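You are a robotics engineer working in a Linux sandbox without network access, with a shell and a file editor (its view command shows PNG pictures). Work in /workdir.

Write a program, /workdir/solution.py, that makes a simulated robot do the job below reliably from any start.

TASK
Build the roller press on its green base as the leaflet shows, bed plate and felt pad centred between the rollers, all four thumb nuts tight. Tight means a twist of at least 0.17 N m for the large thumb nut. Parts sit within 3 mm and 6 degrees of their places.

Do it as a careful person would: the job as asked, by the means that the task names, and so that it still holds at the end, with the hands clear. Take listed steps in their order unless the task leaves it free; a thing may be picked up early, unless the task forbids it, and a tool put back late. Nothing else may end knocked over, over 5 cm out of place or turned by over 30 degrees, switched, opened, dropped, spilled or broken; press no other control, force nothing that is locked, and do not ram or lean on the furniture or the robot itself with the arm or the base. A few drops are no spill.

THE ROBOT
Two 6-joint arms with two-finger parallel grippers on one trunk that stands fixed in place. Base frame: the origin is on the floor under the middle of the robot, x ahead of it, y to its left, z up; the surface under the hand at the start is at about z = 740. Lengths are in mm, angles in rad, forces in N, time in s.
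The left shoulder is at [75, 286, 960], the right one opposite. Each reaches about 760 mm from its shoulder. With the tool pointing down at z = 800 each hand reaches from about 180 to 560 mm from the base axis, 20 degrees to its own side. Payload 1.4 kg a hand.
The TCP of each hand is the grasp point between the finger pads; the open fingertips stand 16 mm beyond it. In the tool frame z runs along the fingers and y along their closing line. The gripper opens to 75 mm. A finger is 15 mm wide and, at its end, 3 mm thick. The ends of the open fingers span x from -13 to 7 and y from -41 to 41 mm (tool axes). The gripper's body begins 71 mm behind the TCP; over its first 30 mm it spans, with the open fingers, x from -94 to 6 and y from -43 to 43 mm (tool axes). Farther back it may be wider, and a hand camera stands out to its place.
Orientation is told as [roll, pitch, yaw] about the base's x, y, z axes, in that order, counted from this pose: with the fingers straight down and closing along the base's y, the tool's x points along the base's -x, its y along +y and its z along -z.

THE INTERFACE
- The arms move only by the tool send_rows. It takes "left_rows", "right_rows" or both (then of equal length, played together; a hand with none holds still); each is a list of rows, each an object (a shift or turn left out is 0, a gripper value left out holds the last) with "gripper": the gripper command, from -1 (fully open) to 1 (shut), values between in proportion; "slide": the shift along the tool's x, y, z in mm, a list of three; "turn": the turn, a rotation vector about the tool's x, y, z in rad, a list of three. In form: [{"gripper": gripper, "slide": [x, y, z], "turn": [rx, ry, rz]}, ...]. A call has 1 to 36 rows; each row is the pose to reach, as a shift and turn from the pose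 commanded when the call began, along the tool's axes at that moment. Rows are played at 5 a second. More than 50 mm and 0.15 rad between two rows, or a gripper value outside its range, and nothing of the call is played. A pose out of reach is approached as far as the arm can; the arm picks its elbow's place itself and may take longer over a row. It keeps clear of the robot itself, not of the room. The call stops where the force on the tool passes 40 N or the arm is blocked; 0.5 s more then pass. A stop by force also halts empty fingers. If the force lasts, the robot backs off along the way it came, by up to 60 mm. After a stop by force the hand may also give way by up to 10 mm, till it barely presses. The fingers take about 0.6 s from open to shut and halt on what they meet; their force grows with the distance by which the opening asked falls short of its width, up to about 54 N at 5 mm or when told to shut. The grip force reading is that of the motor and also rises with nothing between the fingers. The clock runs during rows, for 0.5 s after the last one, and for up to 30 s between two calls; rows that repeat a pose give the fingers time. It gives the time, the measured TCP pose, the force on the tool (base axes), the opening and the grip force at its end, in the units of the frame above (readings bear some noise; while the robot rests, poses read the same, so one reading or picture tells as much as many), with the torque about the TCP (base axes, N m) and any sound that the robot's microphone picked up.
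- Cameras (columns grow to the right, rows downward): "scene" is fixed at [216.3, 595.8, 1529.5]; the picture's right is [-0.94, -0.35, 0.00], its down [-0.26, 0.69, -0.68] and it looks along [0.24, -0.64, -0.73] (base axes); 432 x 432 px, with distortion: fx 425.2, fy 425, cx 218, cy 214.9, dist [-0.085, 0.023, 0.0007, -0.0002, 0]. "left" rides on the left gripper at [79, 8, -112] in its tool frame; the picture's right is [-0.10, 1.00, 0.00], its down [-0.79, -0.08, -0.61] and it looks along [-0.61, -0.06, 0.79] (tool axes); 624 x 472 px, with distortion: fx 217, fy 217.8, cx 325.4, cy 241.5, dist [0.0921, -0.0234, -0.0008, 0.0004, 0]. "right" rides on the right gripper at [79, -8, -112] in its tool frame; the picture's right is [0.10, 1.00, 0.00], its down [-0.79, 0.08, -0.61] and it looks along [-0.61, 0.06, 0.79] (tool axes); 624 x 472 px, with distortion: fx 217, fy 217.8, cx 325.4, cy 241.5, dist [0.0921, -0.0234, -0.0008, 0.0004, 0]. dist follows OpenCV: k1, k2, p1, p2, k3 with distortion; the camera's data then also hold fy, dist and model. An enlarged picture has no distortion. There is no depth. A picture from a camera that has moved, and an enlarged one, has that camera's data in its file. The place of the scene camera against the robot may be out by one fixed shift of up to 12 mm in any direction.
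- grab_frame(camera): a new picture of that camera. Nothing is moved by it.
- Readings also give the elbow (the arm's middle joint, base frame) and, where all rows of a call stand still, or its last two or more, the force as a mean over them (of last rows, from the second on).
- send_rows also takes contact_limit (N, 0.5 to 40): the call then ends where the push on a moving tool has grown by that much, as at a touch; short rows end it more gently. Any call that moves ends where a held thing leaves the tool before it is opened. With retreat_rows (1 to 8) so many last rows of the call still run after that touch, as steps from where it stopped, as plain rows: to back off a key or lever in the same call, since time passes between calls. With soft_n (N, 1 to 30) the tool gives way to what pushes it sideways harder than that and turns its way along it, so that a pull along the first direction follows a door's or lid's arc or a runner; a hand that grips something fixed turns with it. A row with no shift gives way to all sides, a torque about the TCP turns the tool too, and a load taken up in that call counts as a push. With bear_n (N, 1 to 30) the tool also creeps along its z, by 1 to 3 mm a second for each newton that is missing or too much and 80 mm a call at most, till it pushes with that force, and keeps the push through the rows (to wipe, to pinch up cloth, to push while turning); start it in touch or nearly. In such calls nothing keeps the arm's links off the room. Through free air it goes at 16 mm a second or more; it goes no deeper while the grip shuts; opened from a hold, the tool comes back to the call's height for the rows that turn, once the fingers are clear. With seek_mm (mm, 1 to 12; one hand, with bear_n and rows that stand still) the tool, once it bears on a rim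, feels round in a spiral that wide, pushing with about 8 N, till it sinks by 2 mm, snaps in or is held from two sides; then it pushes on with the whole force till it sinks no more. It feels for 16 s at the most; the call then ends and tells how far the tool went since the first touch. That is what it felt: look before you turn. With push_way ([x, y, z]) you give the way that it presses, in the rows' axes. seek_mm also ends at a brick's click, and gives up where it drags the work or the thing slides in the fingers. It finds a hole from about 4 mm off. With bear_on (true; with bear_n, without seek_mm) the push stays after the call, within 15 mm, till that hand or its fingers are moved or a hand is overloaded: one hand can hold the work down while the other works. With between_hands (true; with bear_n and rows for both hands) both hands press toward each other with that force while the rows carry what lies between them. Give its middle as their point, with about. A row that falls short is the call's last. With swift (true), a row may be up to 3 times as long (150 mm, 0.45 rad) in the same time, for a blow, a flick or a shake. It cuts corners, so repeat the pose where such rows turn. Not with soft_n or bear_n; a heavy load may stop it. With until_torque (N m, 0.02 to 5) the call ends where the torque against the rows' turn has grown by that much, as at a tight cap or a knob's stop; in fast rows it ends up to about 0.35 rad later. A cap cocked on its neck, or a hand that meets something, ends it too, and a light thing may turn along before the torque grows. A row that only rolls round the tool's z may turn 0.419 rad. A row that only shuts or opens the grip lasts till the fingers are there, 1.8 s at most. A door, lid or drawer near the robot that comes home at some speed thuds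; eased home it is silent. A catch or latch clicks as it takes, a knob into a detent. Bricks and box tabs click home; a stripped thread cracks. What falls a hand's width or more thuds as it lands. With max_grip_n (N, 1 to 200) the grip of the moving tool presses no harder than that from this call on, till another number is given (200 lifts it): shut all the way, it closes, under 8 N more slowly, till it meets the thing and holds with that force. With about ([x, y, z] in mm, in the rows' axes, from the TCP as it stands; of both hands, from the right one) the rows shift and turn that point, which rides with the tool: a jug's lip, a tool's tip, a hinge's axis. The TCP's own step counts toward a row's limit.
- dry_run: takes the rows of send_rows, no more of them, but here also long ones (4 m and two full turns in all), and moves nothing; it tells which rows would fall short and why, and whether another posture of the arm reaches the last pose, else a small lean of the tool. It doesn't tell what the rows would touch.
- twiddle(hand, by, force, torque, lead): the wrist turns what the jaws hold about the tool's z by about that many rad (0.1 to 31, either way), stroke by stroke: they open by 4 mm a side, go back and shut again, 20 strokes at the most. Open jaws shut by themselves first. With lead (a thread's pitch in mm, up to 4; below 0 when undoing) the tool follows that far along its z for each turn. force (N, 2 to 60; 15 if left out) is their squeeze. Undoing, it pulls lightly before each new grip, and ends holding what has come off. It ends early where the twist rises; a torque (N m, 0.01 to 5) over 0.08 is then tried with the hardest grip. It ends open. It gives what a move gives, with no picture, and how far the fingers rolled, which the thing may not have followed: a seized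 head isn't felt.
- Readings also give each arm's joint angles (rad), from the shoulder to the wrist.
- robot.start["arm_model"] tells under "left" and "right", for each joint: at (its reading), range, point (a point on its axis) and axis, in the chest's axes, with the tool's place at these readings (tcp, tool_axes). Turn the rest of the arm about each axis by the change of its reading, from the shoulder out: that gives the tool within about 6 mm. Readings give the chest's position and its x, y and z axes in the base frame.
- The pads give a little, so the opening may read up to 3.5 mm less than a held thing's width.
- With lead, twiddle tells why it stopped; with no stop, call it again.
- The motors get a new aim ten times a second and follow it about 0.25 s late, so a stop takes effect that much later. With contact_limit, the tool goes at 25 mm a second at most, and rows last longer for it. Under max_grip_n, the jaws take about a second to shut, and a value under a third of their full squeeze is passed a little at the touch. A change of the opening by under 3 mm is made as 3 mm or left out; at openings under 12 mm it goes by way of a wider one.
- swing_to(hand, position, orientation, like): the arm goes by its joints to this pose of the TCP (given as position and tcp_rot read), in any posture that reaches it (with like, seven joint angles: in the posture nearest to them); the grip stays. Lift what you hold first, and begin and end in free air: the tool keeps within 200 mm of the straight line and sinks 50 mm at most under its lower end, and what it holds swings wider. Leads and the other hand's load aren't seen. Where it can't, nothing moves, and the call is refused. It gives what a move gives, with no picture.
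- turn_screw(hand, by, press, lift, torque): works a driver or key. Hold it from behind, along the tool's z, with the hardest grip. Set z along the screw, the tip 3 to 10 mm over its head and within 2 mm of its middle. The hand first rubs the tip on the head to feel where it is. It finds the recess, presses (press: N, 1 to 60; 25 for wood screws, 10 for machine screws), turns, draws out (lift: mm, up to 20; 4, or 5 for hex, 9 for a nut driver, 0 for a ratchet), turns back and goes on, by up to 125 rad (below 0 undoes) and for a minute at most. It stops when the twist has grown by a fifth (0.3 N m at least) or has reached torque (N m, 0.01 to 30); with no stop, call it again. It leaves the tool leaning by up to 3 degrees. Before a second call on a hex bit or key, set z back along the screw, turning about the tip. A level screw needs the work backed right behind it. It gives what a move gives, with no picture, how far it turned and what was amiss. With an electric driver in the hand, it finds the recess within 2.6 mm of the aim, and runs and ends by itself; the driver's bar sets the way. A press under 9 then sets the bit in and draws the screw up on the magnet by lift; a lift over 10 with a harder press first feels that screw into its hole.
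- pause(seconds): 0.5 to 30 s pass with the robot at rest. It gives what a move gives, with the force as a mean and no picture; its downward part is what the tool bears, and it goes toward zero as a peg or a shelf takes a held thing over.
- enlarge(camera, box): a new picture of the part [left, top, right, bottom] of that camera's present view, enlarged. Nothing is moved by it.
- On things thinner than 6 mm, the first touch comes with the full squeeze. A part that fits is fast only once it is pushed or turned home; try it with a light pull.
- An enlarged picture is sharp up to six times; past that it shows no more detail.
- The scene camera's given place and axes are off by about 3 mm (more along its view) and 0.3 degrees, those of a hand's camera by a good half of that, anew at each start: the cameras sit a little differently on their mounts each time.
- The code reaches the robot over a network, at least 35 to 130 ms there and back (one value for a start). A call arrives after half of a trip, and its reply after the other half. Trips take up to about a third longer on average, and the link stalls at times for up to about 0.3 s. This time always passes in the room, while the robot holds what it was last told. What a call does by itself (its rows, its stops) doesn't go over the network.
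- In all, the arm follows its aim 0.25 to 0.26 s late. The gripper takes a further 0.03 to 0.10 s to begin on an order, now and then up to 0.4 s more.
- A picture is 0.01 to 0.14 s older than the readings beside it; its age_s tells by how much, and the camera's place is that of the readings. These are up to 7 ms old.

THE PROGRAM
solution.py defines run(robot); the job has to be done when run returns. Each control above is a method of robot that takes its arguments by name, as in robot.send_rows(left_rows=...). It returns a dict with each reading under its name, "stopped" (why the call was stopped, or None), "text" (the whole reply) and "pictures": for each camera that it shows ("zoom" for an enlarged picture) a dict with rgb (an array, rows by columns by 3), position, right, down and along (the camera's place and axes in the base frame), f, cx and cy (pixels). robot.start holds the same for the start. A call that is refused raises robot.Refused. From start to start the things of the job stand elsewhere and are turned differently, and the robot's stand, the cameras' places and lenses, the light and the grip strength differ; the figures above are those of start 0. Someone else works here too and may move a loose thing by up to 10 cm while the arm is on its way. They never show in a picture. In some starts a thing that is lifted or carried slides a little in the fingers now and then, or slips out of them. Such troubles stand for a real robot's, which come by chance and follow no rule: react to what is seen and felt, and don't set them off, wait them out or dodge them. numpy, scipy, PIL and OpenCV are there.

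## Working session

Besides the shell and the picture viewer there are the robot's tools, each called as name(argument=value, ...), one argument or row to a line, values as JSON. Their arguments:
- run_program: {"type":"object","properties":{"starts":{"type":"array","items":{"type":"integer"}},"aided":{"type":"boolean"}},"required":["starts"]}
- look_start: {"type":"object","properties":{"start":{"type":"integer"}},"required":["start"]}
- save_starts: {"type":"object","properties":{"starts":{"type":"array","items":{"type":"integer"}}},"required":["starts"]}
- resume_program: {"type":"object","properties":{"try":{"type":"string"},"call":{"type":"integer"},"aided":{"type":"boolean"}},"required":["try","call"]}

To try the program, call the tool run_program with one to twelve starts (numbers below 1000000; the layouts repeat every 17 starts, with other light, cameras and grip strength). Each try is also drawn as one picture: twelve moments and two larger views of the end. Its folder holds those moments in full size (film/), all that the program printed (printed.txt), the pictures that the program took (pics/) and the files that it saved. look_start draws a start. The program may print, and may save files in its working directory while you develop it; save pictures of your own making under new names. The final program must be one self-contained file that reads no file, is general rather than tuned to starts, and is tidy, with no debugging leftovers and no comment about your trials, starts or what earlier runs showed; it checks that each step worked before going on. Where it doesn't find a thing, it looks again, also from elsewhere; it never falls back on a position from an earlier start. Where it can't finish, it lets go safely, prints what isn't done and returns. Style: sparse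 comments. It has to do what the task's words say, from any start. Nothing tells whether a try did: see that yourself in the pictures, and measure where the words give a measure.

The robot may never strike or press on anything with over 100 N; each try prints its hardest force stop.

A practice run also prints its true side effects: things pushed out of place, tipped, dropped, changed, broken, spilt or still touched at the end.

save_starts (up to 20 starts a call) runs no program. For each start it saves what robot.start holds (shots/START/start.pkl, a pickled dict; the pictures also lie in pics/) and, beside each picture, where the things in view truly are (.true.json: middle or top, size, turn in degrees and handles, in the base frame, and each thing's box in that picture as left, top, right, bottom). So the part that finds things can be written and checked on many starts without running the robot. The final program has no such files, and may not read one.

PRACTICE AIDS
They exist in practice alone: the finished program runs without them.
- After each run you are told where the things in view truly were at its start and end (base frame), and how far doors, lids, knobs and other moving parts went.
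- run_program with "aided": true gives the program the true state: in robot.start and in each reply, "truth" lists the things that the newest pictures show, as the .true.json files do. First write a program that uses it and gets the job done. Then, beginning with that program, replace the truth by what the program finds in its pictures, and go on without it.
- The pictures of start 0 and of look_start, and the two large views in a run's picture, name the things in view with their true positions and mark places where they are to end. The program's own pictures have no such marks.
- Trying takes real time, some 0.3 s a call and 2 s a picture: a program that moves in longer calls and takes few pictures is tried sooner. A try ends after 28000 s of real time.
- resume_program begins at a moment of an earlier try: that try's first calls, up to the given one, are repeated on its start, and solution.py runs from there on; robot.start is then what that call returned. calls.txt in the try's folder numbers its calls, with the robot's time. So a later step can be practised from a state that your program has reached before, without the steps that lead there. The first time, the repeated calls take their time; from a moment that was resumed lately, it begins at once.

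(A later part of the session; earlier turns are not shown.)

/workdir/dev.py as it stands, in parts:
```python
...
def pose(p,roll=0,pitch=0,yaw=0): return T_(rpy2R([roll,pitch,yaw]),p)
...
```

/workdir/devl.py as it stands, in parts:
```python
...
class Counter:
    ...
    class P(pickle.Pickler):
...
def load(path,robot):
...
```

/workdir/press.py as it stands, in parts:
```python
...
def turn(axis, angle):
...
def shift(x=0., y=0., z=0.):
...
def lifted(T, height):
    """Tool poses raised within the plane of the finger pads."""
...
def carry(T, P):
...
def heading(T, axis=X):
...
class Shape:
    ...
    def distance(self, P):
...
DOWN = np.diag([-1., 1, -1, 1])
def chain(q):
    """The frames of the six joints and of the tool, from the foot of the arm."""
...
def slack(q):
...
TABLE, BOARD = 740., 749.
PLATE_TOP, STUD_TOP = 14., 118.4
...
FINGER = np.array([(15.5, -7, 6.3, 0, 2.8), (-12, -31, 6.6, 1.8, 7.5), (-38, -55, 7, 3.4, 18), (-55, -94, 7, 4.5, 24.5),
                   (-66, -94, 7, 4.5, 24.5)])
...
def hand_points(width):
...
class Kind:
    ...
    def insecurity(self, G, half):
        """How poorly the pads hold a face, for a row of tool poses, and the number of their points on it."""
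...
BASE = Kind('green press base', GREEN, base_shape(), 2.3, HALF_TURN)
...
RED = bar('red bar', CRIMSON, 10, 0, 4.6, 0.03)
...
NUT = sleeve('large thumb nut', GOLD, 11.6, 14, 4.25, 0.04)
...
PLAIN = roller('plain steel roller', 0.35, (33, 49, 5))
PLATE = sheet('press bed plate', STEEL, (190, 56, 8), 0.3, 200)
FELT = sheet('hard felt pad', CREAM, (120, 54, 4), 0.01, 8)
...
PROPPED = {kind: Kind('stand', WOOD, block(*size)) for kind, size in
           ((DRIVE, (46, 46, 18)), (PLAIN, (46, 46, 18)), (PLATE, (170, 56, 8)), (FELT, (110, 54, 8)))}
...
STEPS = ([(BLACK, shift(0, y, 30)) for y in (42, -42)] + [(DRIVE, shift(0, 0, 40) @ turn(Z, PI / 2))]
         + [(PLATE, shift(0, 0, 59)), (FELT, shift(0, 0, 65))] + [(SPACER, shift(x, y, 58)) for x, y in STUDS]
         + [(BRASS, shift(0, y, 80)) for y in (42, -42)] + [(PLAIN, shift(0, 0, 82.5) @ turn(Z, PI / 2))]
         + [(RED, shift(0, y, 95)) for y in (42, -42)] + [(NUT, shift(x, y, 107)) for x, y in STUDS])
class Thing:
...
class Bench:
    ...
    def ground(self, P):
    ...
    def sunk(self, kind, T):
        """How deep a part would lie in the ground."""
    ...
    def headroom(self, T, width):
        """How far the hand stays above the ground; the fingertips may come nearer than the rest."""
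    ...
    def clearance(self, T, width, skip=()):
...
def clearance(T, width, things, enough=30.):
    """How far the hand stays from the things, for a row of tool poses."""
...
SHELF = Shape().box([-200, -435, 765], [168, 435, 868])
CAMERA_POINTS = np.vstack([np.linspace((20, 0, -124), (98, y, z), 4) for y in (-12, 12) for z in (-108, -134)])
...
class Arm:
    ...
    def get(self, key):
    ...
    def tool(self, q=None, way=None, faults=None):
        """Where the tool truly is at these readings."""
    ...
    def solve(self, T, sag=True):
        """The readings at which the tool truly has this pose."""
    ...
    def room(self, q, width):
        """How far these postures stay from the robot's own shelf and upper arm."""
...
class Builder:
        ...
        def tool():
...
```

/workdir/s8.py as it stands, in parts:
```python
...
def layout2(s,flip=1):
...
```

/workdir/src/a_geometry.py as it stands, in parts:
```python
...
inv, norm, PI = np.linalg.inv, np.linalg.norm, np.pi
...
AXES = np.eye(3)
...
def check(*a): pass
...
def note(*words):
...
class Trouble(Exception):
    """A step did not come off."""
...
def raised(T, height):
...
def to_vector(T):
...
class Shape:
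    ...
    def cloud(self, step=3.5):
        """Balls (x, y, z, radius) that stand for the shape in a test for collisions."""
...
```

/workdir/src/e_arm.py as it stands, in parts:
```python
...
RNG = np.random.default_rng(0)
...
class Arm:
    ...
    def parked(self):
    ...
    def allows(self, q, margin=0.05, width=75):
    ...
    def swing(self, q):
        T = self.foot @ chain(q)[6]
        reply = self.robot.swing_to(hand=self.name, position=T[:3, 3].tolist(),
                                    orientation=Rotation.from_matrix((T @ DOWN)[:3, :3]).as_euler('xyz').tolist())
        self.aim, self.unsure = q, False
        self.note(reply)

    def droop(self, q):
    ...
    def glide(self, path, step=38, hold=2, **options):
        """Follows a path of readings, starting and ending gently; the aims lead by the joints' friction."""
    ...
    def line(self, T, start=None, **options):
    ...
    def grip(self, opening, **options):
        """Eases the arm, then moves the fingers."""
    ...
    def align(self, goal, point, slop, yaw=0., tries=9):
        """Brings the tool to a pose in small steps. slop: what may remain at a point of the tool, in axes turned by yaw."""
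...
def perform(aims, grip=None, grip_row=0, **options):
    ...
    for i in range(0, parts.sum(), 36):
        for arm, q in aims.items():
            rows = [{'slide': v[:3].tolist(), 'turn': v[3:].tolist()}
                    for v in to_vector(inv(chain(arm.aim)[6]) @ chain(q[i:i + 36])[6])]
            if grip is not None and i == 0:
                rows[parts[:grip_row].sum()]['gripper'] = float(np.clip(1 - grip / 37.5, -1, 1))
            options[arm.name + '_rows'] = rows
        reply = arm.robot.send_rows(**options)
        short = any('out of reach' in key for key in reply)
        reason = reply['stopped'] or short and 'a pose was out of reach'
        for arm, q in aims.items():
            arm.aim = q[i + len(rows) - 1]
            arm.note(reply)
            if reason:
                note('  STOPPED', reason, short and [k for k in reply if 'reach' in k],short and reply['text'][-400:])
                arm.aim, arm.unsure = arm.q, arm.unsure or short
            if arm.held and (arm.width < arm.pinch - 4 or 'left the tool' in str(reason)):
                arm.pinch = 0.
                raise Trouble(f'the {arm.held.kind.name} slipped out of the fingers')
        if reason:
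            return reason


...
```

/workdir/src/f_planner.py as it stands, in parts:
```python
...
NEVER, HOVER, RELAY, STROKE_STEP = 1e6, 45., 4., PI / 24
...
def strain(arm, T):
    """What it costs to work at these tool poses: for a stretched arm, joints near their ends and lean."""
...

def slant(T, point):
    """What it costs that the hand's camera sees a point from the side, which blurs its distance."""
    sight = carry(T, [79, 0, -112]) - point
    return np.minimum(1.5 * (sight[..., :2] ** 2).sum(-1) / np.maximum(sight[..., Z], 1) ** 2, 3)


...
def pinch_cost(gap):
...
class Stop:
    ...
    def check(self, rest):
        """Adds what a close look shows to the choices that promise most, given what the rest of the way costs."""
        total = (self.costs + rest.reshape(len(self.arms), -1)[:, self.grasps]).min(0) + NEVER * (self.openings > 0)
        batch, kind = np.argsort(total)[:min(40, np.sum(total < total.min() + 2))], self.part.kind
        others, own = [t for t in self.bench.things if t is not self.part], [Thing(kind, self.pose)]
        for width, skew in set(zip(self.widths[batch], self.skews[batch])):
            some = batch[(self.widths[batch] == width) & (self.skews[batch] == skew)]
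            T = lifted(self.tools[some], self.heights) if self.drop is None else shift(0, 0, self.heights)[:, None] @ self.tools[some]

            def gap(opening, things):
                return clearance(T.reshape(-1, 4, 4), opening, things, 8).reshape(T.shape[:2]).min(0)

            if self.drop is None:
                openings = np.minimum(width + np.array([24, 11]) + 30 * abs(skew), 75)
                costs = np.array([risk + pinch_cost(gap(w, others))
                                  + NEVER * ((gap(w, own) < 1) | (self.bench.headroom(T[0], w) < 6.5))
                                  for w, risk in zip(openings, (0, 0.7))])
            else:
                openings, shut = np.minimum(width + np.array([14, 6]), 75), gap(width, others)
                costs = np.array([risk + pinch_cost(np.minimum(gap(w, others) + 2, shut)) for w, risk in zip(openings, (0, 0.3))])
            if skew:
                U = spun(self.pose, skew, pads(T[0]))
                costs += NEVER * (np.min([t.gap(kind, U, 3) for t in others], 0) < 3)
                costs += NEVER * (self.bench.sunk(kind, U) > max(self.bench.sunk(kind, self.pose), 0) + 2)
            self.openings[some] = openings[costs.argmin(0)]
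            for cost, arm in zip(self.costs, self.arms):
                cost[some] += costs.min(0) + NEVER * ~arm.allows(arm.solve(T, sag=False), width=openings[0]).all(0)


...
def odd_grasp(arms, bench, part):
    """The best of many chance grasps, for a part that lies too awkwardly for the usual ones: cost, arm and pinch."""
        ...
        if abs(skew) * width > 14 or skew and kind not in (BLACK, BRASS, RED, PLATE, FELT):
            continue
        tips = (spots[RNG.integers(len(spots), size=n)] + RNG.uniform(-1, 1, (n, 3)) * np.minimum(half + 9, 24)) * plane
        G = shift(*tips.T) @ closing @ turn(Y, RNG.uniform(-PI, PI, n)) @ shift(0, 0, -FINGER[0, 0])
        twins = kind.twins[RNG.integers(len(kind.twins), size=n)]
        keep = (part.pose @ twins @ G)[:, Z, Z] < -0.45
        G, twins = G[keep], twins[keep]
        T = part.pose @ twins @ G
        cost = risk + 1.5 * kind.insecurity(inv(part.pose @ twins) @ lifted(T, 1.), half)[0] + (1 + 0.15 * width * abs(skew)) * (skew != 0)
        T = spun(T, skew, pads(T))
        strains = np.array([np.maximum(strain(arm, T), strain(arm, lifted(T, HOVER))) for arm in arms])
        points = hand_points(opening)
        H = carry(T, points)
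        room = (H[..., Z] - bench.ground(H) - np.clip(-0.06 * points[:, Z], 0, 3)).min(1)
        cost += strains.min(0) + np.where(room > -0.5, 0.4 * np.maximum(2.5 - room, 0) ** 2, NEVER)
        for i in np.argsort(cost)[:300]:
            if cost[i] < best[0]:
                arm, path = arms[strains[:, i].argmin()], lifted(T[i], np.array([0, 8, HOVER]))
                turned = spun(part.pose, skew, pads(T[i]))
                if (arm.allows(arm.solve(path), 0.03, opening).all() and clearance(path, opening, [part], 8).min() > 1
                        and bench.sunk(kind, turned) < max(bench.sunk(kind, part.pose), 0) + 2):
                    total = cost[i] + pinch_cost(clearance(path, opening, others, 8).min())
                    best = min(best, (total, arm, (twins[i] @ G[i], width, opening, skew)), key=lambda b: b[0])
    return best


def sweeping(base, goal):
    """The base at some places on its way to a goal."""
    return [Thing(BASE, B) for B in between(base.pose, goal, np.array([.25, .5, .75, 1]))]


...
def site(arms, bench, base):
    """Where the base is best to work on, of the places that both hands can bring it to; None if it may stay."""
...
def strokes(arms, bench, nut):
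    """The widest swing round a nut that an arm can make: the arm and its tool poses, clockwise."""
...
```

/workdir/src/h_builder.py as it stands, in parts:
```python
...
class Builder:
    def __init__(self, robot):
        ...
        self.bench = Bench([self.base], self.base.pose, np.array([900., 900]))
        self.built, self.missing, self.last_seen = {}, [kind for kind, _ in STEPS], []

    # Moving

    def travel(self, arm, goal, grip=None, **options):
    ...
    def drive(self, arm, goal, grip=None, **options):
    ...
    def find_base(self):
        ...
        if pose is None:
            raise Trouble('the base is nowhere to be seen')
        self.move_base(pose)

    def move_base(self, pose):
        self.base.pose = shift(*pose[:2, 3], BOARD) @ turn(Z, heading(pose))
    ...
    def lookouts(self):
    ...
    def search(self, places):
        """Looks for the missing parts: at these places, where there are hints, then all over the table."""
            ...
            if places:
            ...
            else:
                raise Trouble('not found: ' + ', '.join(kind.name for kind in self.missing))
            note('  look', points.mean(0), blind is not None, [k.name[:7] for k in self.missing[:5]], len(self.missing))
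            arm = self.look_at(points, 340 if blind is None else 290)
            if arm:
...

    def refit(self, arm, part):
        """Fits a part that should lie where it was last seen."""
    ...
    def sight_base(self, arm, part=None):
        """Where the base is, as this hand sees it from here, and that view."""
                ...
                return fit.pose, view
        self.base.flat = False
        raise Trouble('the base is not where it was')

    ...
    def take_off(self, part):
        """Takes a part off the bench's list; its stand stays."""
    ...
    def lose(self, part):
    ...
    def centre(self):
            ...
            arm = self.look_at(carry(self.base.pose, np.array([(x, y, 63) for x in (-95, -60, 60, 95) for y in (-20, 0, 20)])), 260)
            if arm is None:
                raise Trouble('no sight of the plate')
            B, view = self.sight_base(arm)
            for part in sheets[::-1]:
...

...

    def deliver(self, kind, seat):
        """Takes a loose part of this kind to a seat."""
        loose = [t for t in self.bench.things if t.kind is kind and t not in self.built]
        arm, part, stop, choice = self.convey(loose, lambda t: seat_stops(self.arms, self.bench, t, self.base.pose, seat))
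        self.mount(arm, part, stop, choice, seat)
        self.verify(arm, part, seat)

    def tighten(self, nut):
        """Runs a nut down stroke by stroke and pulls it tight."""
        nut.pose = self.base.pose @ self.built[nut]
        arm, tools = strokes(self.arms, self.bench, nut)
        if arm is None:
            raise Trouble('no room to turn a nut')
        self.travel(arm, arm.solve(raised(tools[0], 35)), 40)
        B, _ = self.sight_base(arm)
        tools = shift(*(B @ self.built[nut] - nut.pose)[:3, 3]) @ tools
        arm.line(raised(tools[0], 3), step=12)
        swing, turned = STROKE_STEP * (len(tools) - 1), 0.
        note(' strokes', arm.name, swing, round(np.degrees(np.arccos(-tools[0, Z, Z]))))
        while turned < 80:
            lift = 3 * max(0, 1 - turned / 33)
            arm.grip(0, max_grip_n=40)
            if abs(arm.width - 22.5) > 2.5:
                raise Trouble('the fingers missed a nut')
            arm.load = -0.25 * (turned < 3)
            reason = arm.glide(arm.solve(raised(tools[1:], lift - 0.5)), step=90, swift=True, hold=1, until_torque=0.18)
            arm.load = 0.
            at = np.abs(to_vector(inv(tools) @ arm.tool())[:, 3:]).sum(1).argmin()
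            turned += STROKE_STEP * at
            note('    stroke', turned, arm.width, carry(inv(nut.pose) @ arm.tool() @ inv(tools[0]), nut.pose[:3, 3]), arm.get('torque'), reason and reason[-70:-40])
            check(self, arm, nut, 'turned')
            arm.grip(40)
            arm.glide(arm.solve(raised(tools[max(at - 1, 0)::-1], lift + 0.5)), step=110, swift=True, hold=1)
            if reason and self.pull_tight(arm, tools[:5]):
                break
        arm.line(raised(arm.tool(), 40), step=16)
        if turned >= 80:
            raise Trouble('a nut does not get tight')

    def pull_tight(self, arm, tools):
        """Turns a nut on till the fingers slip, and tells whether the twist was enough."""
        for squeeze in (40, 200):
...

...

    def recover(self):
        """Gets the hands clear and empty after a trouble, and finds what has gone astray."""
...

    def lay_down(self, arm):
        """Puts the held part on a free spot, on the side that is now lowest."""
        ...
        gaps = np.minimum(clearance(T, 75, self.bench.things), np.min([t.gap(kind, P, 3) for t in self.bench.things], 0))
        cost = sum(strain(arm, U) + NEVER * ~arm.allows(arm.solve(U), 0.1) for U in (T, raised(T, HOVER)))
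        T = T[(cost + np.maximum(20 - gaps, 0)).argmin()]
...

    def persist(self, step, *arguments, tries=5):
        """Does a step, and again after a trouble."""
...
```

View /workdir/tmp/m.jpg

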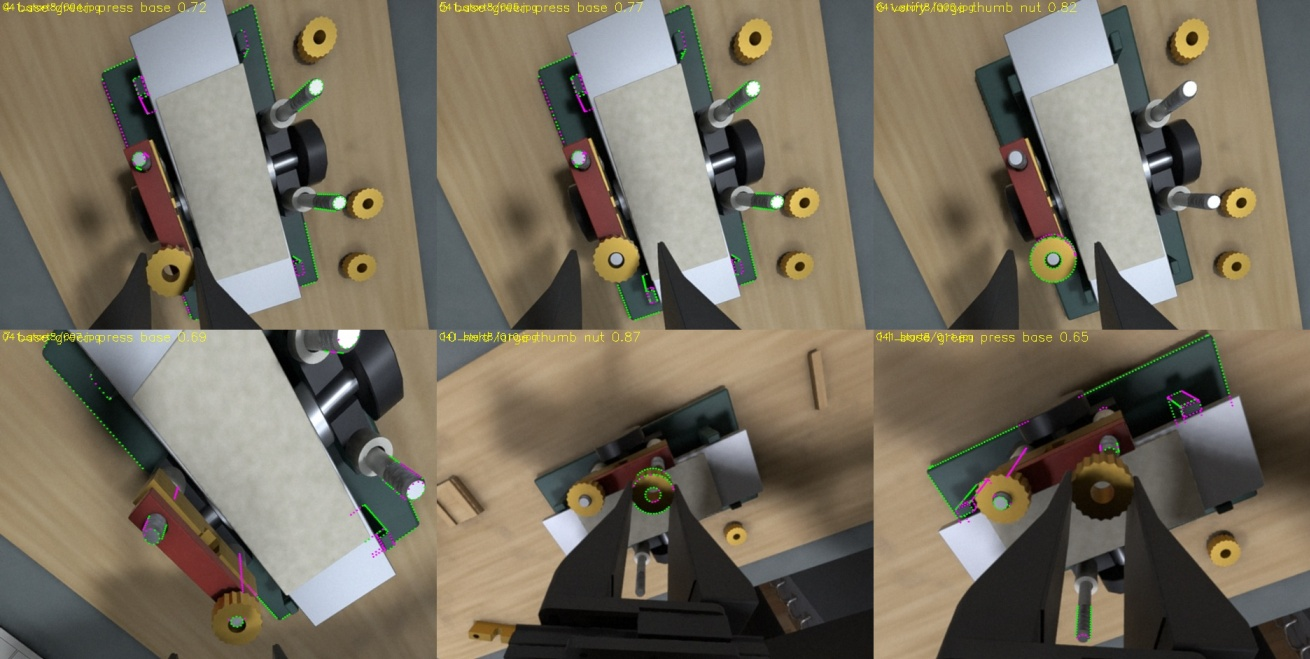

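```bash
cd /workdir; for d in runs/03[2-9]_* runs/04*; do f=$(ls -tr $d/dbg/*.jpg 2>/dev/null | head -1); l=$(ls -tr $d/dbg/*.jpg 2>/dev/null| tail -1); echo $d $(stat -c %y $f | cut -c12-19) $(stat -c %y $l | cut -c12-19) $(stat -c %y $d/calls.txt | cut -c12-19) $(tail -1 $d/calls.txt); done 2>/dev/null; du -sh runs; df -h /workdir | tail -1; nproc; free -m | head -2
```

```text
runs/032_start6 17:43:51 17:43:51 00:00:00 98 121.8 s enlarge
runs/033_start0 17:46:37 17:46:37 00:00:00 94 124.2 s enlarge
runs/033_start1 17:46:40 17:46:40 00:00:00 95 114.2 s grab_frame
runs/033_start10 17:46:46 17:46:46 00:00:00 99 127.0 s enlarge
runs/033_start11 17:46:27 17:46:27 00:00:00 96 117.4 s grab_frame
runs/033_start12 17:46:22 17:46:22 00:00:00 97 120.1 s grab_frame
runs/033_start2 17:46:57 17:46:57 00:00:00 97 115.3 s enlarge
runs/033_start3 17:46:40 17:46:40 00:00:00 97 114.5 s enlarge
runs/033_start4 17:46:23 17:46:23 00:00:00 93 118.5 s grab_frame
runs/033_start5 17:47:02 17:47:02 00:00:00 95 118.4 s enlarge
runs/033_start7 17:47:01 17:47:01 00:00:00 98 106.3 s enlarge
runs/033_start8 17:47:02 17:47:02 00:00:00 97 123.5 s enlarge
runs/033_start9 17:46:20 17:46:20 00:00:00 97 114.4 s enlarge
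runs/034_start13 17:50:05 17:50:05 00:00:00 99 126.6 s enlarge
runs/034_start14 17:50:01 17:50:01 00:00:00 95 118.2 s enlarge
runs/034_start15 17:50:06 17:50:06 00:00:00 100 119.4 s grab_frame
runs/034_start16 17:50:01 17:50:01 00:00:00 95 123.0 s enlarge
runs/035_start3 21:29:24 21:57:37 00:00:00 484 815.2 s send_rows
runs/035_start7 21:29:24 21:41:18 00:00:00 194 366.7 s send_rows
runs/035_start8 21:29:26 21:56:57 00:00:00 638 1065.4 s enlarge
runs/036_start8 00:00:00 208 385.2 s send_rows
runs/037_start8 22:09:52 22:10:08 00:00:00 302 536.4 s send_rows
runs/038_start8 22:15:08 22:15:21 00:00:00 263 469.3 s send_rows
runs/039_start8 22:26:30 23:02:20 00:00:00 668 1221.8 s send_rows
runs/040_start8 00:10:52 00:11:04 00:00:00 679 1227.4 s swing_to
runs/041_start8 00:18:39 00:39:38 00:00:00 866 1596.9 s send_rows
2.3G	runs
/dev/vda        252G  3.7G   78G   5% /
2
               total        used        free      shared  buff/cache   available
Mem:            3984         307        3719          13         163        3676
```

```bash
cd /workdir; cat src/a_geometry.py | sed -n 1,110p; cat src/c_vision.py
```

```text
"""Builds the roller press. Lengths are in mm, angles in rad, poses are 4 x 4 matrices."""
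import itertools

import cv2
import numpy as np
from scipy.spatial import ConvexHull
from scipy.spatial.transform import Rotation

inv, norm, PI = np.linalg.inv, np.linalg.norm, np.pi
X, Y, Z = 0, 1, 2
AXES = np.eye(3)


def show(*a): pass


def check(*a): pass


def describe(moves):
    f = lambda s, i: '%.0f°/%.2f' % (np.degrees(np.arccos(-s.tools[i][2, 2])), arm.solve(s.tools[i])[2])
    o = []
    for arm, s0, i0, s1, i1 in moves:
        o.append('%s w%.0f/%.0f%s %s>%s%s' % (arm.name[0], s0.widths[i0], s0.openings[i0], ' skew%.2f' % s0.skews[i0] if s0.skews[i0] else '', f(s0, i0), f(s1, i1), ' d%d' % s1.drop if s1.drop is not None else ' @%s' % s1.pose[:3, 3].round()))
    return '; '.join(o)


def note(*words):
    with open('log.txt', 'a') as f:
        print(*[w.round(3 if np.abs(w).max() < 0.3 else 1) if isinstance(w, np.ndarray) else round(float(w), 2) if isinstance(w, float) else w for w in words], file=f)


class Trouble(Exception):
    """A step did not come off."""


# ---------------------------------------------------------------- geometry

def turn(axis, angle):
    angle = np.asarray(angle, float)
    T = np.zeros(angle.shape + (4, 4))
    i, j = (axis + 1) % 3, (axis + 2) % 3
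    T[..., axis, axis] = T[..., 3, 3] = 1
    T[..., i, i] = T[..., j, j] = np.cos(angle)
    T[..., j, i] = np.sin(angle)
    T[..., i, j] = -T[..., j, i]
    return T


def shift(x=0., y=0., z=0.):
    p = np.stack(np.broadcast_arrays(x, y, z), -1)
    T = np.zeros(p.shape[:-1] + (4, 4)) + np.eye(4)
    T[..., :3, 3] = p
    return T


def raised(T, height):
    return shift(0, 0, height) @ T


def lifted(T, height):
    """Tool poses raised within the plane of the finger pads."""
    y = T[..., :3, Y]
    return shift(*np.moveaxis(np.multiply.outer(height, unit(AXES[Z] - y * y[..., 2:])), -1, 0)) @ T


def spun(T, angle, point=None):
    """A pose turned about the upright through a point, or through its own origin."""
    p = np.moveaxis(T[..., :3, 3] if point is None else np.asarray(point), -1, 0)
    return shift(*p) @ turn(Z, angle) @ shift(*-p) @ T


def frame(R, p=(0, 0, 0)):
    T = shift(*p)
    T[:3, :3] = R
    return T


def to_pose(v):
    """Pose from a shift and a rotation vector."""
    v = np.asarray(v, float)
    T = shift(v[..., 0], v[..., 1], v[..., 2])
    T[..., :3, :3] = Rotation.from_rotvec(v[..., 3:].reshape(-1, 3).copy()).as_matrix().reshape(v.shape[:-1] + (3, 3))
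    return T


def to_vector(T):
    w = Rotation.from_matrix(T[..., :3, :3].reshape(-1, 3, 3)).as_rotvec()
    return np.concatenate([T[..., :3, 3], w.reshape(T.shape[:-2] + (3,))], -1)


def carry(T, P):
    P = np.asarray(P, float)
    return P @ np.swapaxes(T[..., :3, :3], -1, -2) + (T[..., None, :3, 3] if P.ndim > 1 else T[..., :3, 3])


def unit(v):
    return v / np.maximum(norm(v, axis=-1, keepdims=True), 1e-9)


def heading(T, axis=X):
    return np.arctan2(T[..., 1, axis], T[..., 0, axis])


def between(A, B, t):
    return A @ to_pose(np.multiply.outer(t, to_vector(inv(A) @ B)))


class Shape:
    """A union of boxes, rods and convex hulls, with the edges that a camera may see."""
# ---------------------------------------------------------------- pictures

class View:
    """An undistorted picture with the place of its camera and the things that block its sight."""

    def __init__(self, picture, pose, blockers=(), wood=None):
        self.rgb, self.pose, self.blockers, self.wood = picture['rgb'], pose, list(blockers), wood
        self.f, self.centre = picture['f'], np.array([picture['cx'], picture['cy']])
        self.size = np.array(self.rgb.shape[1::-1])
        self.tone = np.sqrt(self.rgb.astype(np.float32) + 4)
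        smooth = cv2.GaussianBlur(self.tone, (0, 0), 0.9)
        self.gx, self.gy = cv2.Scharr(smooth, -1, 1, 0) / 32, cv2.Scharr(smooth, -1, 0, 1) / 32
        self.noise = float(np.median(norm(self.gx[::3, ::3], axis=2))) + 0.01
        self.maps = {}

    @property
    def eye(self):
        return self.pose[:3, 3]

    def coarser(self, scale):
        if scale > 0.85:
            return self
        cx, cy = (self.centre + 0.5) * scale - 0.5
        rgb = cv2.resize(self.rgb, None, fx=scale, fy=scale, interpolation=cv2.INTER_AREA)
        return View(dict(rgb=rgb, f=self.f * scale, cx=cx, cy=cy), self.pose, self.blockers, self.wood)

    def pixels(self, P):
        return self.centre + self.f * P[..., :2] / np.maximum(P[..., 2:], 1)

    def project(self, P):
        return self.pixels(carry(inv(self.pose), P))

    def inside(self, uv, margin=3):
        return ((uv > margin) & (uv < self.size - 1 - margin)).all(-1)

    def tints(self, rgb):
        """Redness, yellowness and brightness as against the board's wood."""
        r, g, b = np.moveaxis(np.log((rgb + 4) / (self.wood + 4)), -1, 0)
        return np.stack([r - g, g - b, g], -1)

    def colours(self, P, others=()):
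        """The picture's colours at a grid of points; not a number where these are out of sight."""
        flat = P.reshape(-1, 3)
        uv = self.project(flat).astype(np.float32)
        seen = self.inside(uv, 1) & (self.rgb.max(2) > 0)[tuple(np.clip(uv.round().astype(int), 0, self.size - 1).T[::-1])]
        seen[seen] = self.free(flat[seen], others)
        rgb = cv2.remap(self.rgb.astype(np.float32), uv.reshape(P.shape[:2] + (2,)), None, cv2.INTER_LINEAR)
        return np.where(seen.reshape(P.shape[:2] + (1,)), rgb, np.nan)

    def free(self, P, others=()):
        seen = np.ones(len(P), bool)
        for shape, T, grow in self.blockers + list(others):
            back = inv(T)
            seen &= ~shape.hides(carry(back, self.eye), carry(back, P), grow)
        return seen

    def edges(self, shape, T, others=(), spacing=5):
        """The visible edge points of a shape: own coordinates, pixels, normals in the picture, weights."""
        eye = carry(inv(T), self.eye)
        P, D = shape.outline(eye, max(1., spacing * norm(eye) / self.f))
        M = inv(self.pose) @ T
        C, D = carry(M, P), D @ M[:3, :3].T
        uv = self.pixels(C)
        t = D[:, :2] - (uv - self.centre) / self.f * D[:, 2:]
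        weight = norm(t, axis=1)
        keep = np.flatnonzero((C[:, 2] > 15) & (weight > 0.15) & self.inside(uv))
        keep = keep[~shape.hides(eye, P[keep]) & self.free(carry(T, P[keep]), others)]
        t = unit(t[keep])
        return P[keep], uv[keep], np.c_[-t[:, 1], t[:, 0]], np.minimum(1, weight[keep])

    def match(self, uv, normal, spread):
        """How far along each normal the likeliest edge lies, and how clear it is."""
        reach = int(2 * spread + 1.5)
        steps = np.arange(-reach - 1, reach + 2)
        along = np.c_[normal[:, 1], -normal[:, 0]]
        gx = gy = 0
        for side in (-1.5, 0, 1.5):
            at = ((uv + side * along)[:, None] + steps[:, None] * normal[:, None]).astype(np.float32)
            gx = gx + cv2.remap(self.gx, at, None, cv2.INTER_LINEAR) / 3
            gy = gy + cv2.remap(self.gy, at, None, cv2.INTER_LINEAR) / 3
        across, askew = (norm(gx * n[:, 0, None, None] + gy * n[:, 1, None, None], axis=2) for n in (normal, along))
        a, b, c = across[:, :-2], across[:, 1:-1], across[:, 2:]
        clear = np.maximum(b - 1.5 * askew[:, 1:-1] - self.noise, 0) * ((b >= a) & (b > c))
        clear /= clear + 4 * self.noise
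        offset = steps[1:-1] + np.clip(0.5 * (a - c) / np.minimum(a - 2 * b + c, -1e-9), -1, 1)
        best = np.arange(len(uv)), (clear * np.sqrt(b) * np.exp(-0.5 * (steps[1:-1] / spread) ** 2)).argmax(1)
        return offset[best], clear[best]

    def edge_maps(self, blur):
        """Edge strength for twelve directions."""
        if blur not in self.maps:
            smooth = cv2.GaussianBlur(self.tone, (0, 0), max(0.9, 0.4 * blur))
            gx, gy = cv2.Scharr(smooth, -1, 1, 0) / 32, cv2.Scharr(smooth, -1, 0, 1) / 32
            xx, yy, xy = (cv2.transform(a * b, np.ones((1, 3))) for a, b in ((gx, gx), (gy, gy), (gx, gy)))
            floor, maps = float(np.median(np.sqrt(xx + yy)[::3, ::3])) + 0.01, []
            for k in range(12):
                c, s = float(np.cos(k * PI / 12)), float(np.sin(k * PI / 12))
                across = np.maximum(xx * (c * c) + yy * (s * s) + xy * (2 * c * s), 0)
                e = np.maximum(np.sqrt(across) - 2 * np.sqrt(np.maximum(xx + yy - across, 0)) - floor, 0)
                maps.append(cv2.GaussianBlur(e / (e + 4 * floor), (0, 0), blur / 2))
            self.maps[blur] = np.array(maps)
        return self.maps[blur]

    def slide(self, uv, normal, reach, blur, tinted=None):
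        """The shift in the picture that lays these edge points best on edges, and its score.
        tinted: points within the outline, and a map of where the colour suits them."""
        way = np.round(np.arctan2(normal[:, 1], normal[:, 0]) * 12 / PI).astype(int) % 12
        steps = np.arange(-(reach // blur), reach // blur + 1) * blur

        def cells(points):
            u, v = (np.clip(np.round(points[:, k, None] + steps).astype(int), 0, self.size[k] - 1) for k in (0, 1))
            return v[:, :, None], u[:, None, :]

        score = self.edge_maps(blur)[(way[:, None, None],) + cells(uv)].mean(0)
        if tinted:
            score = score * (0.3 + tinted[1][cells(tinted[0])].mean(0))
        i, j = np.unravel_index(score.argmax(), score.shape)
        return score[i, j], steps[[j, i]]


class Fit:
    """The pose of a shape, fitted to the edges in some views.
    doubt: how far it may stray, in its own axes or in those of the pose about."""

    def __init__(self, views, shape, T, doubt=None, others=(), spreads=(8, 5, 3, 2, 1.5, 1.2), guess=None, about=None):
        first, self.score, self.count, self.info = T if guess is None else guess, 0., 0, np.eye(6) * 1e-4
        hold = np.diag(np.full(6, 1e-4) if doubt is None else 1 / np.square(doubt))
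        if about is not None:
            A = to_vector(inv(about) @ first @ to_pose(1e-4 * np.eye(6)) @ inv(first) @ about) / 1e-4
            hold = A @ hold @ A.T
        for spread in spreads:
            seen = []
            for view in views:
                P, uv, n, w = view.edges(shape, T, others)
                if len(P) > 3:
                    offset, clear = view.match(uv, n, spread)
                    seen.append((view, P, n, (n * uv).sum(1) + offset, clear, w))
            for k in range(3 if seen else 0):
                self.info, pull, hits, total = np.zeros((6, 6)), np.zeros(6), 0, 0
                for view, P, n, goal, clear, w in seen:
                    M = inv(view.pose) @ T
                    C = carry(M, P)
                    miss = goal - (n * view.pixels(C)).sum(1)
                    a = np.c_[n, -(n * C[:, :2]).sum(1) / C[:, 2]] * view.f / C[:, 2:] @ M[:3, :3]
                    J = np.c_[a, np.cross(P, a)]
                    trust = w * clear / (1 + (miss / (0.6 * spread * 0.8 ** k)) ** 2) ** 2
                    self.info += J.T @ (J * trust[:, None])
                    pull += J.T @ (trust * miss)
                    hits, total = hits + w @ (np.minimum(1, 2 * clear) * (np.abs(miss) < 1.2)), total + w.sum()
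                self.score, self.count = hits / total, total
                T = T @ to_pose(np.linalg.solve(self.info + hold, pull + hold @ to_vector(inv(T) @ first)))
        self.pose = T


def sweep(view, shape, T, reach, roll, others=(), keep=3):
    """Poses that fit best when the camera's aim is off by up to reach (px) and roll."""
    P, uv, n, _ = view.edges(shape, T, others, 9)
    if len(P) < 12:
        return []
    middle, found = carry(T, P.mean(0)), []
    sight, distance = unit(middle - view.eye), norm(middle - view.eye)
    span = norm(uv - uv.mean(0), axis=1).max()
    blur = int(np.clip(reach / 14, 2, 7))
    step = 1.5 * blur / span
    for angle in np.arange(-int(roll / step), int(roll / step) + 1) * step:
        for scale in (1 - step, 1, 1 + step) if roll > 0.05 else (1,):
            about = shift(*(view.eye + sight * distance * scale)) @ to_pose(np.r_[0, 0, 0, angle * sight])
            U = about @ shift(*-middle) @ T
            moved = view.project(carry(U, P))
            score, d = view.slide(moved, n, int(reach), blur)
            a, b = (unit(view.pose[:3, :3] @ np.r_[moved.mean(0) + e - view.centre, view.f]) for e in (0, d))
            found.append((score, shift(*view.eye) @ to_pose(np.r_[0, 0, 0, np.cross(a, b)]) @ shift(*-view.eye) @ U))
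    return [U for _, U in sorted(found, key=lambda f: -f[0])[:keep]]


def search(view, shape, poses, reach, others=(), keep=3, core=None, suits=None):
    """The best of these poses, each shifted level by up to reach (mm) to where it fits the picture."""
    found = []
    for T in poses:
        P, uv, n, _ = view.edges(shape, T, others, 7)
        if len(P) >= 8:
            middle = carry(T, P.mean(0))
            pixels = reach * view.f / norm(middle - view.eye)
            tinted = None if core is None else (view.project(carry(T, core)), suits)
            score, d = view.slide(uv, n, int(pixels), int(np.clip(pixels / 10, 2, 5)), tinted)
            ray = view.pose[:3, :3] @ np.r_[view.project(middle) + d - view.centre, view.f]
            found.append((score, shift(*(view.eye + ray * (middle - view.eye)[Z] / ray[Z] - middle)) @ T))
    return [U for _, U in sorted(found, key=lambda f: -f[0])[:keep]]
```

```bash
cd /workdir; grep -h "FOUND red" runs/034_start1[345]/log.txt runs/033_start1[02]/log.txt; ls runs/034_start15 runs/034_start14; cat > s10.py <<'E'
from s8 import *
arms,bench=layout2(14)
t=[t for t in bench.things if t.kind is RED and t.pose[0,3]>600][0]; a=arms[1]
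print(t.pose.round(2),a.foot[:3,3])
for tilt in range(30,56,3):
  for dx in (0,-5):
    T=shift(*(t.pose[:3,3]+[dx,0,0]))@turn(Z,heading(t.pose)%PI-PI/2)@turn(Y,-np.radians(tilt))@DOWN@shift(-3,0,-12)
    H=carry(T,hand_points(75)); r=H[:,2]-bench.ground(H); q=a.solve(T,sag=False)
    print(tilt,dx,q.round(2),'tip %.1f body %.1f'%(r[:40].min(),r[56:].min()),a.solve(lifted(T,45.),sag=False)[2].round(2))
E
python s10.py
```

```text
runs/034_start14:
calls.txt
data.pkl
dbg
film
film.png
log.txt
pics
printed.txt
solution.py

runs/034_start15:
calls.txt
data.pkl
dbg
film
film.png
log.txt
pics
printed.txt
solution.py
[[ -0.05   1.     0.   698.  ]
 [ -1.    -0.05   0.   -46.  ]
 [  0.     0.     1.   745.  ]
 [  0.     0.     0.     1.  ]] [  60.  -300.2  960. ]
30 0 [0.41 1.53 0.   0.9  0.22 0.41] tip 0.3 body 48.3 0.0
30 -5 [0.41 1.53 0.   0.9  0.22 0.41] tip 0.3 body 48.3 0.0
33 0 [0.42 1.54 0.   0.85 0.24 0.41] tip 0.3 body 40.7 0.0
33 -5 [0.42 1.54 0.   0.85 0.25 0.41] tip 0.3 body 40.7 0.0
36 0 [0.42 1.55 0.   0.79 0.27 0.4 ] tip 0.2 body 33.1 0.0
36 -5 [0.43 1.55 0.   0.79 0.27 0.4 ] tip 0.2 body 33.1 0.0
39 0 [0.43 1.56 0.   0.73 0.29 0.39] tip 0.2 body 25.3 0.0
39 -5 [0.43 1.56 0.   0.73 0.29 0.39] tip 0.2 body 25.3 0.0
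42 0 [0.44 1.57 0.   0.67 0.32 0.38] tip 0.2 body 17.4 0.0
42 -5 [0.44 1.57 0.   0.67 0.32 0.38] tip 0.2 body 17.4 0.0
45 0 [0.44 1.58 0.   0.61 0.34 0.37] tip 0.2 body 9.4 0.0
45 -5 [0.45 1.58 0.   0.61 0.34 0.37] tip 0.2 body 9.4 0.0
48 0 [0.45 1.6  0.   0.55 0.36 0.36] tip 0.2 body 1.5 0.0
48 -5 [0.45 1.6  0.   0.55 0.36 0.36] tip 0.2 body 1.5 0.0
51 0 [0.46 1.56 0.34 0.43 0.38 0.34] tip 0.2 body -6.5 0.28
51 -5 [0.46 1.48 0.52 0.34 0.39 0.35] tip 0.2 body -6.5 0.5
54 0 [0.46 1.44 0.62 0.21 0.41 0.33] tip 0.3 body -14.5 0.63
54 -5 [0.47 1.4  0.71 0.17 0.41 0.33] tip 0.3 body -14.5 0.71
```

```bash
cd /workdir; cat > s10.py <<'E'
from devl import *
b=load('/workdir/runs/039_start8/s13.ck',None); a=b.arms[1]
print(a.q,a.get('joint angles'))
for y in (.111,-.111):
  for r in (1.648,-1.648):
    q=np.array([1.196,.771,1.573,.749,y,r]); T=a.tool(q)
    F=chain(q); P=carry(F[6],np.vstack([hand_points(47)[32:],CAMERA_POINTS]))+a.foot[:3,3]; d=SHELF.distance(P)
    print(y,r,T[:3,3].round(),a.room(q[None],47),P[d.argmin()].round(),d.min())
E
python s10.py
```

```text
[ 0.623  0.804  1.025  1.117 -0.332 -0.899] [0.623, 0.803, 0.0, 1.031, 1.115, 1.239, -0.899]
0.111 1.648 [211. 102. 770.] [-5.342] [163.  75. 829.] -5.342339658282981
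0.111 -1.648 [292.  72. 785.] [-1.967] [165.  69. 866.] -1.9668737582644553
-0.111 1.648 [177. 116. 778.] [-27.375] [139.  83. 841.] -27.375361521053605
-0.111 -1.648 [259.  86. 773.] [-23.576] [144.  73. 839.] -23.575646093786133
```

```bash
cd /workdir; cp -r src tmp/src_ctx7a; python - <<'E'
def sub(p,*pairs):
    s=open(p).read()
    for a,b in pairs:
        assert s.count(a)==1,(p,a,s.count(a))
        s=s.replace(a,b)
    open(p,'w').write(s)
sub('src/a_geometry.py',("import itertools\n","import itertools\nfrom contextlib import suppress\n"))
sub('src/e_arm.py',("""        T = self.foot @ chain(q)[6]
        reply = self.robot.swing_to(hand=self.name, position=T[:3, 3].tolist(),
                                    orientation=Rotation.from_matrix((T @ DOWN)[:3, :3]).as_euler('xyz').tolist())
        self.aim, self.unsure = q, False
        self.note(reply)
""","""        \"\"\"Goes to a posture by an absolute command, which makes the commanded pose known again.\"\"\"
        T = self.foot @ chain(q)[6]
        with suppress(self.robot.Refused):
            reply = self.robot.swing_to(hand=self.name, position=T[:3, 3].tolist(), like=list(self.get('joint angles')),
                                        orientation=Rotation.from_matrix((T @ DOWN)[:3, :3]).as_euler('xyz').tolist())
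            self.aim, self.unsure = q, bool(reply['stopped'])
            self.note(reply)
        note('  swing', self.name, self.unsure, (self.q - q) * 1000)
"""),
("arm.aim, arm.unsure = arm.q, arm.unsure or short","arm.aim, arm.unsure = arm.q, True"),
("note('  STOPPED', reason, short and [k for k in reply if 'reach' in k],short and reply['text'][-400:])",
 "note('  STOPPED', reason[:70], arm.q, [l[-150:] for l in reply['text'].splitlines() if 'reach' in l])"),
("        short = any('out of reach' in key for key in reply)\n","""        short = any('out of reach' in key for key in reply)
        if 'sound' in reply['text'] or 'hear' in reply['text']: note('  SOUND', [l for l in reply['text'].splitlines() if 'sound' in l or 'hear' in l])
"""))
sub('src/f_planner.py',("""def slant(T, point):""","""def cramp(arm, T, width=75):
    \"\"\"What it costs to come near the robot's own body.\"\"\"
    q = arm.solve(T, sag=False)
    room = arm.room(q, width)
    return np.where((room > 6) & (slack(q) > 0.05), np.maximum(20 - room, 0) ** 2 / 50, NEVER)


def slant(T, point):"""),
("costs.min(0) + NEVER * ~arm.allows(arm.solve(T, sag=False), width=openings[0]).all(0)","costs.min(0) + cramp(arm, T, openings[0]).max(0)"),
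("""        cost = risk + 1.5 * kind.insecurity(inv(part.pose @ twins) @ lifted(T, 1.), half)[0] + (1 + 0.15 * width * abs(skew)) * (skew != 0)
""","""        poor, count = kind.insecurity(inv(part.pose @ twins) @ lifted(T, 1.), half)
        cost = risk + 1.5 * poor + NEVER * (count < 4) + (1 + 0.15 * width * abs(skew)) * (skew != 0)
"""),
("""                if (arm.allows(arm.solve(path), 0.03, opening).all() and clearance(path, opening, [part], 8).min() > 1
                        and bench.sunk(kind, turned) < max(bench.sunk(kind, part.pose), 0) + 2):
                    total = cost[i] + pinch_cost(clearance(path, opening, others, 8).min())
""","""                if clearance(path, opening, [part], 8).min() > 1 and bench.sunk(kind, turned) < max(bench.sunk(kind, part.pose), 0) + 2:
                    total = cost[i] + cramp(arm, path, opening).max() + pinch_cost(clearance(path, opening, others, 8).min())
"""),
("""def sweeping(base, goal):""","""def shove_way(arms, bench, part):
    \"\"\"The best of many chance ways to push a part nearer with shut fingers: arm, first tool pose and shift.\"\"\"
    kind, p, n, best = part.kind, part.pose[:3, 3], 3000, (NEVER, None, None, None)
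    others, P = [t for t in bench.things if t is not part], carry(part.pose, kind.cloud[:, :3])
    for arm, way in itertools.product(arms, turn(Z, np.arange(36) * PI / 18)[:, :3, X]):
        moved = shift(*np.outer([20, 45, 70], way).T) @ part.pose
        if (bench.sunk(kind, moved).max() > max(bench.sunk(kind, part.pose), 0) + 2
                or min(t.gap(kind, moved, 3).min() for t in others) < 4):
            continue
        back = (((p - P) @ way) + kind.cloud[:, 3]).max() + 15
        spot = p - back * way
        T = (shift(*spot[:2], bench.ground(spot) + 2) @ turn(Z, RNG.uniform(-PI, PI, n)) @ turn(Y, RNG.uniform(0, 1.05, n))
             @ turn(Z, RNG.uniform(-PI, PI, n)) @ DOWN @ shift(0, 0, -FINGER[0, 0]))
        T = raised(T, spot[Z] * 0 + bench.ground(spot) + 2.5 - carry(T, hand_points(0)[:8])[..., Z].min(1))
        paths = np.array([raised(T, HOVER), T, shift(*40 * way) @ T, shift(*85 * way) @ T])
        cost = strain(arm, paths).max(0) + 0.1 * norm((moved[-1] - arm.foot)[:2, 3]) + 0.05 * back
        for i in np.argsort(cost)[:20]:
            if cost[i] < best[0] and bench.headroom(paths[:, i], 0).min() > 6:
                total = cost[i] + cramp(arm, paths[:, i], 0).max() + pinch_cost(clearance(paths[:, i], 0, others, 8).min())
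                best = min(best, (total, arm, T[i], 85 * way), key=lambda b: b[0])
    return best[1:]


def sweeping(base, goal):"""))
s=open('src/h_builder.py').read()
i=s.index("    def tighten(self, nut):"); j=s.index("    def pull_tight(")
s=s[:i]+'''    def tighten(self, nut):
        """Runs a nut down stroke by stroke and pulls it tight."""
        nut.pose = self.base.pose @ self.built[nut]
        arm, tools = strokes(self.arms, self.bench, nut)
        if arm is None:
            raise Trouble('no room to turn a nut')
        if self.turned.setdefault(nut, 0.) > 30 and nut in self.tight:
            tools = tools[max(0, len(tools) // 2 - 4):][:9]
        at, own = len(tools) // 2, inv(self.base.pose) @ tools
        self.travel(arm, arm.solve(raised(tools[at], 35)), 40)
        tools = self.sight_base(arm)[0] @ own
        note(' strokes', arm.name, STROKE_STEP * (len(tools) - 1), round(np.degrees(np.arccos(-tools[0, Z, Z]))))
        stopped, limit = False, self.turned[nut] + 60
        arm.line(raised(tools[at], 3), step=12)
        while self.turned[nut] < limit:
            lift = 3 * max(0, 1 - self.turned[nut] / 33)
            arm.glide(arm.solve(raised(tools[max(at - 1, 0)::-1], lift + 0.5)), step=110, swift=True, hold=1)
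            if stopped and self.pull_tight(arm, tools[:5]):
                arm.line(raised(arm.tool(), 40), step=16)
                check(self, arm, nut, 'tight')
                return self.tight.add(nut)
            arm.grip(0, max_grip_n=40)
            if abs(arm.width - 22.5) > 2.5:
                raise Trouble('the fingers missed a nut')
            arm.load = -0.25 * (self.turned[nut] < 3)
            stopped = arm.glide(arm.solve(raised(tools[1:], lift - 0.5)), step=90, swift=True, hold=1, until_torque=0.18)
            arm.load = 0.
            at = np.abs(to_vector(inv(tools) @ arm.tool())[:, 3:]).sum(1).argmin()
            self.turned[nut] += STROKE_STEP * max(at, 2)
            note('    stroke', self.turned[nut], arm.width, (arm.tool() - tools[at])[:3, 3], arm.get('torque'))
            arm.grip(40)
        raise Trouble('a nut does not get tight')

'''+s[j:]
i=s.index("    def recover(self):"); j=s.index("    def lay_down(")
s=s[:i]+'''    def free_hands(self):
        """Gets the hands clear and empty."""
        for arm in self.arms:
            if arm.held and not arm.pinch:
                self.lose(Thing(arm.held.kind, arm.tool() @ arm.held.pose))
                arm.held = None
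            if not arm.held:
                arm.load = 0.
                arm.grip(max(arm.width + 6, 16))
            T = arm.tool()
            rise = BOARD + STUD_TOP + 50 - carry(T, hand_points(arm.width))[:, Z].min()
            if rise > 5:
                arm.glide(arm.solve(raised(T, np.linspace(0, rise, 8)[1:])), step=20)
            arm.unsure = True
        for arm in self.arms:
            if arm.held:
                self.lay_down(arm)

    def recover(self):
        """Frees the hands after a trouble, and finds what has gone astray."""
        self.free_hands()
        if self.base_lost:
            self.find_base()
        if self.last_seen:
            places, self.last_seen = self.last_seen, []
            self.search(places)

'''+s[j:]
i=s.index("    def persist(self")
s=s[:i]+'''    def persist(self, step, *arguments, tries=8):
        """Does a step, and again after a trouble."""
        for attempt in range(tries):
            note('STEP', step.__name__, getattr(arguments[0], 'name', '') if arguments else '', max(a.reply['clock'] for a in self.arms))
            try:
                if attempt:
                    self.recover()
                return step(*arguments)
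            except (Trouble, self.robot.Refused) as trouble:
                note(' TROUBLE', trouble)
                if attempt == tries - 1:
                    raise Trouble(trouble) from None

    def prepare(self):
        for arm in self.arms:
            arm.swing(arm.parked())
        self.bench.clutter = 90
        for step in (self.find_base, self.calibrate, self.survey):
            self.persist(step, tries=3)
        self.bench.clutter = 0

    def build(self):
        if not self.built:
            try:
                self.persist(self.draw_near, tries=4)
            except Trouble:
                self.recover()
        flip = turn(Z, PI * (self.base.pose[X, Y] < 0))
        for kind, seat in STEPS[len(self.built):]:
            self.persist(self.deliver, kind, flip @ seat)
            if kind in (PLATE, FELT, PLAIN):
                self.persist(self.centre, tries=4)
            if kind is NUT:
                self.persist(self.tighten, list(self.built)[-1], tries=4)
        for nut in list(self.built)[-4:]:
            self.persist(self.tighten, nut, tries=4)
        self.persist(self.centre, tries=4)

    def withdraw(self):
        self.free_hands()
        for arm in self.arms:
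            self.drive(arm, arm.parked())

    def report(self, trouble):
        left = [kind.name for kind, _ in STEPS[len(self.built):]]
        print(f'Stopped: {trouble}. Not mounted: {", ".join(left) or "nothing"}. Nuts not tight: {4 - len(self.tight)}.')


def run(robot):
    builder = Builder(robot)
    try:
        builder.prepare()
        builder.build()
        print('The press is built.')
    except (Trouble, robot.Refused) as trouble:
        builder.report(trouble)
    for _ in range(3):
        with suppress(Trouble, robot.Refused):
            return builder.withdraw()
'''
open('src/h_builder.py','w').write(s)
sub('src/h_builder.py',("[kind for kind, _ in STEPS], []\n","[kind for kind, _ in STEPS], []\n        self.turned, self.tight, self.base_lost = {}, set(), False\n"),
("        self.base.flat = False\n","        self.base_lost = True\n"),
("""            raise Trouble('the base is nowhere to be seen')
        self.move_base(pose)
""","""            raise Trouble('the base is nowhere to be seen')
        self.move_base(pose @ turn(Z, PI * (pose[:2, X] @ self.base.pose[:2, X] < 0)))
        self.base_lost = False
"""),
("""            else:
                raise Trouble('not found: ' + ', '.join(kind.name for kind in self.missing))
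""","""            else:
                return note(' NOT FOUND', [kind.name for kind in self.missing])
"""),
("""        loose = [t for t in self.bench.things if t.kind is kind and t not in self.built]
""","""        loose = [t for t in self.bench.things if t.kind is kind and t not in self.built]
        if not loose:
            self.last_seen = self.lookouts()
            raise Trouble(f'no {kind.name} is to be found')
"""),
("""        if arm is None:
            raise Trouble(f'no way to take the {part.kind.name}')
""","""        if arm is None:
            return self.shove(parts[RNG.integers(len(parts))])
"""),
("""    def deliver(self""",'''    def shove(self, part):
        """Pushes a part that can't be taken to where it is nearer."""
        arm, T, way = shove_way(self.arms, self.bench, part)
        if arm is None or part.kind in PROPPED:
            raise Trouble(f'no way to take the {part.kind.name}')
        note(' shove', arm.name, way, T[:3, 3], np.degrees(np.arccos(-T[Z, Z])), arm.solve(T))
        self.travel(arm, arm.solve(raised(T, HOVER)), 0)
        pose = self.refit(arm, part)
        if pose is not None:
            T = shift(*(pose - part.pose)[:2, 3]) @ T
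        arm.line(raised(T, 4), step=12)
        arm.align(T, FINGER[0, 0] * AXES[Z], [2, 2, 1, .05, .05, .05], tries=4)
        for k in (1, 2, 3):
            arm.line(shift(*way * k / 3) @ T, step=10)
            note('   shoved', (arm.tool() - shift(*way * k / 3) @ T)[:3, 3])
        self.take_off(part)
        part.pose = shift(*0.8 * way) @ part.pose
        self.lose(part)

    def deliver(self'''),
("NEVER * ~arm.allows(arm.solve(U), 0.1) for U","cramp(arm, U) for U"))
sub('src/f_planner.py',("spot[Z] * 0 + ",""))
E
./build.sh; cat > s10.py <<'E'
from s8 import *
for s in (14,15,13):
    arms,bench=layout2(s)
    base=[t for t in bench.things if t.kind is BASE][0]; base.pose=site(arms,bench,base)
    t=[t for t in bench.things if t.kind is RED and t.pose[0,3]>600][0]
    t0=time.time(); arm,T,way=shove_way(arms,bench,t)
    print(s,t.pose[:3,3],arm and (arm.name,T[:3,3].round(),way.round(),np.degrees(np.arccos(-T[2,2])).round(),arm.solve(T).round(2)),time.time()-t0)
    if arm:
        t.pose=shift(*way*70/85)@t.pose; print(odd_grasp(arms,bench,t)[0])
E
python s10.py
```

```text
14 [698. -46. 745.] ('right', array([661.,  -4., 766.]), array([ 42., -74.,   0.]), np.float64(52.0), array([0.49, 1.23, 1.04, 0.01, 0.38, 1.28])) 0.5004208087921143
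1000000.0
15 [630.  55. 751.] ('left', array([612.,   7., 766.]), array([15., 84.,  0.]), np.float64(36.0), array([-0.44,  1.1 ,  1.22,  0.19, -0.08, -1.77])) 0.44802021980285645
1000000.0
13 [647. -38. 745.] ('right', array([638.,   6., 757.]), array([ -0., -85.,   0.]), np.float64(48.0), array([ 0.52,  1.19,  1.14, -0.03, -0.12, -1.26])) 0.7470128536224365
6.557931712423693
```

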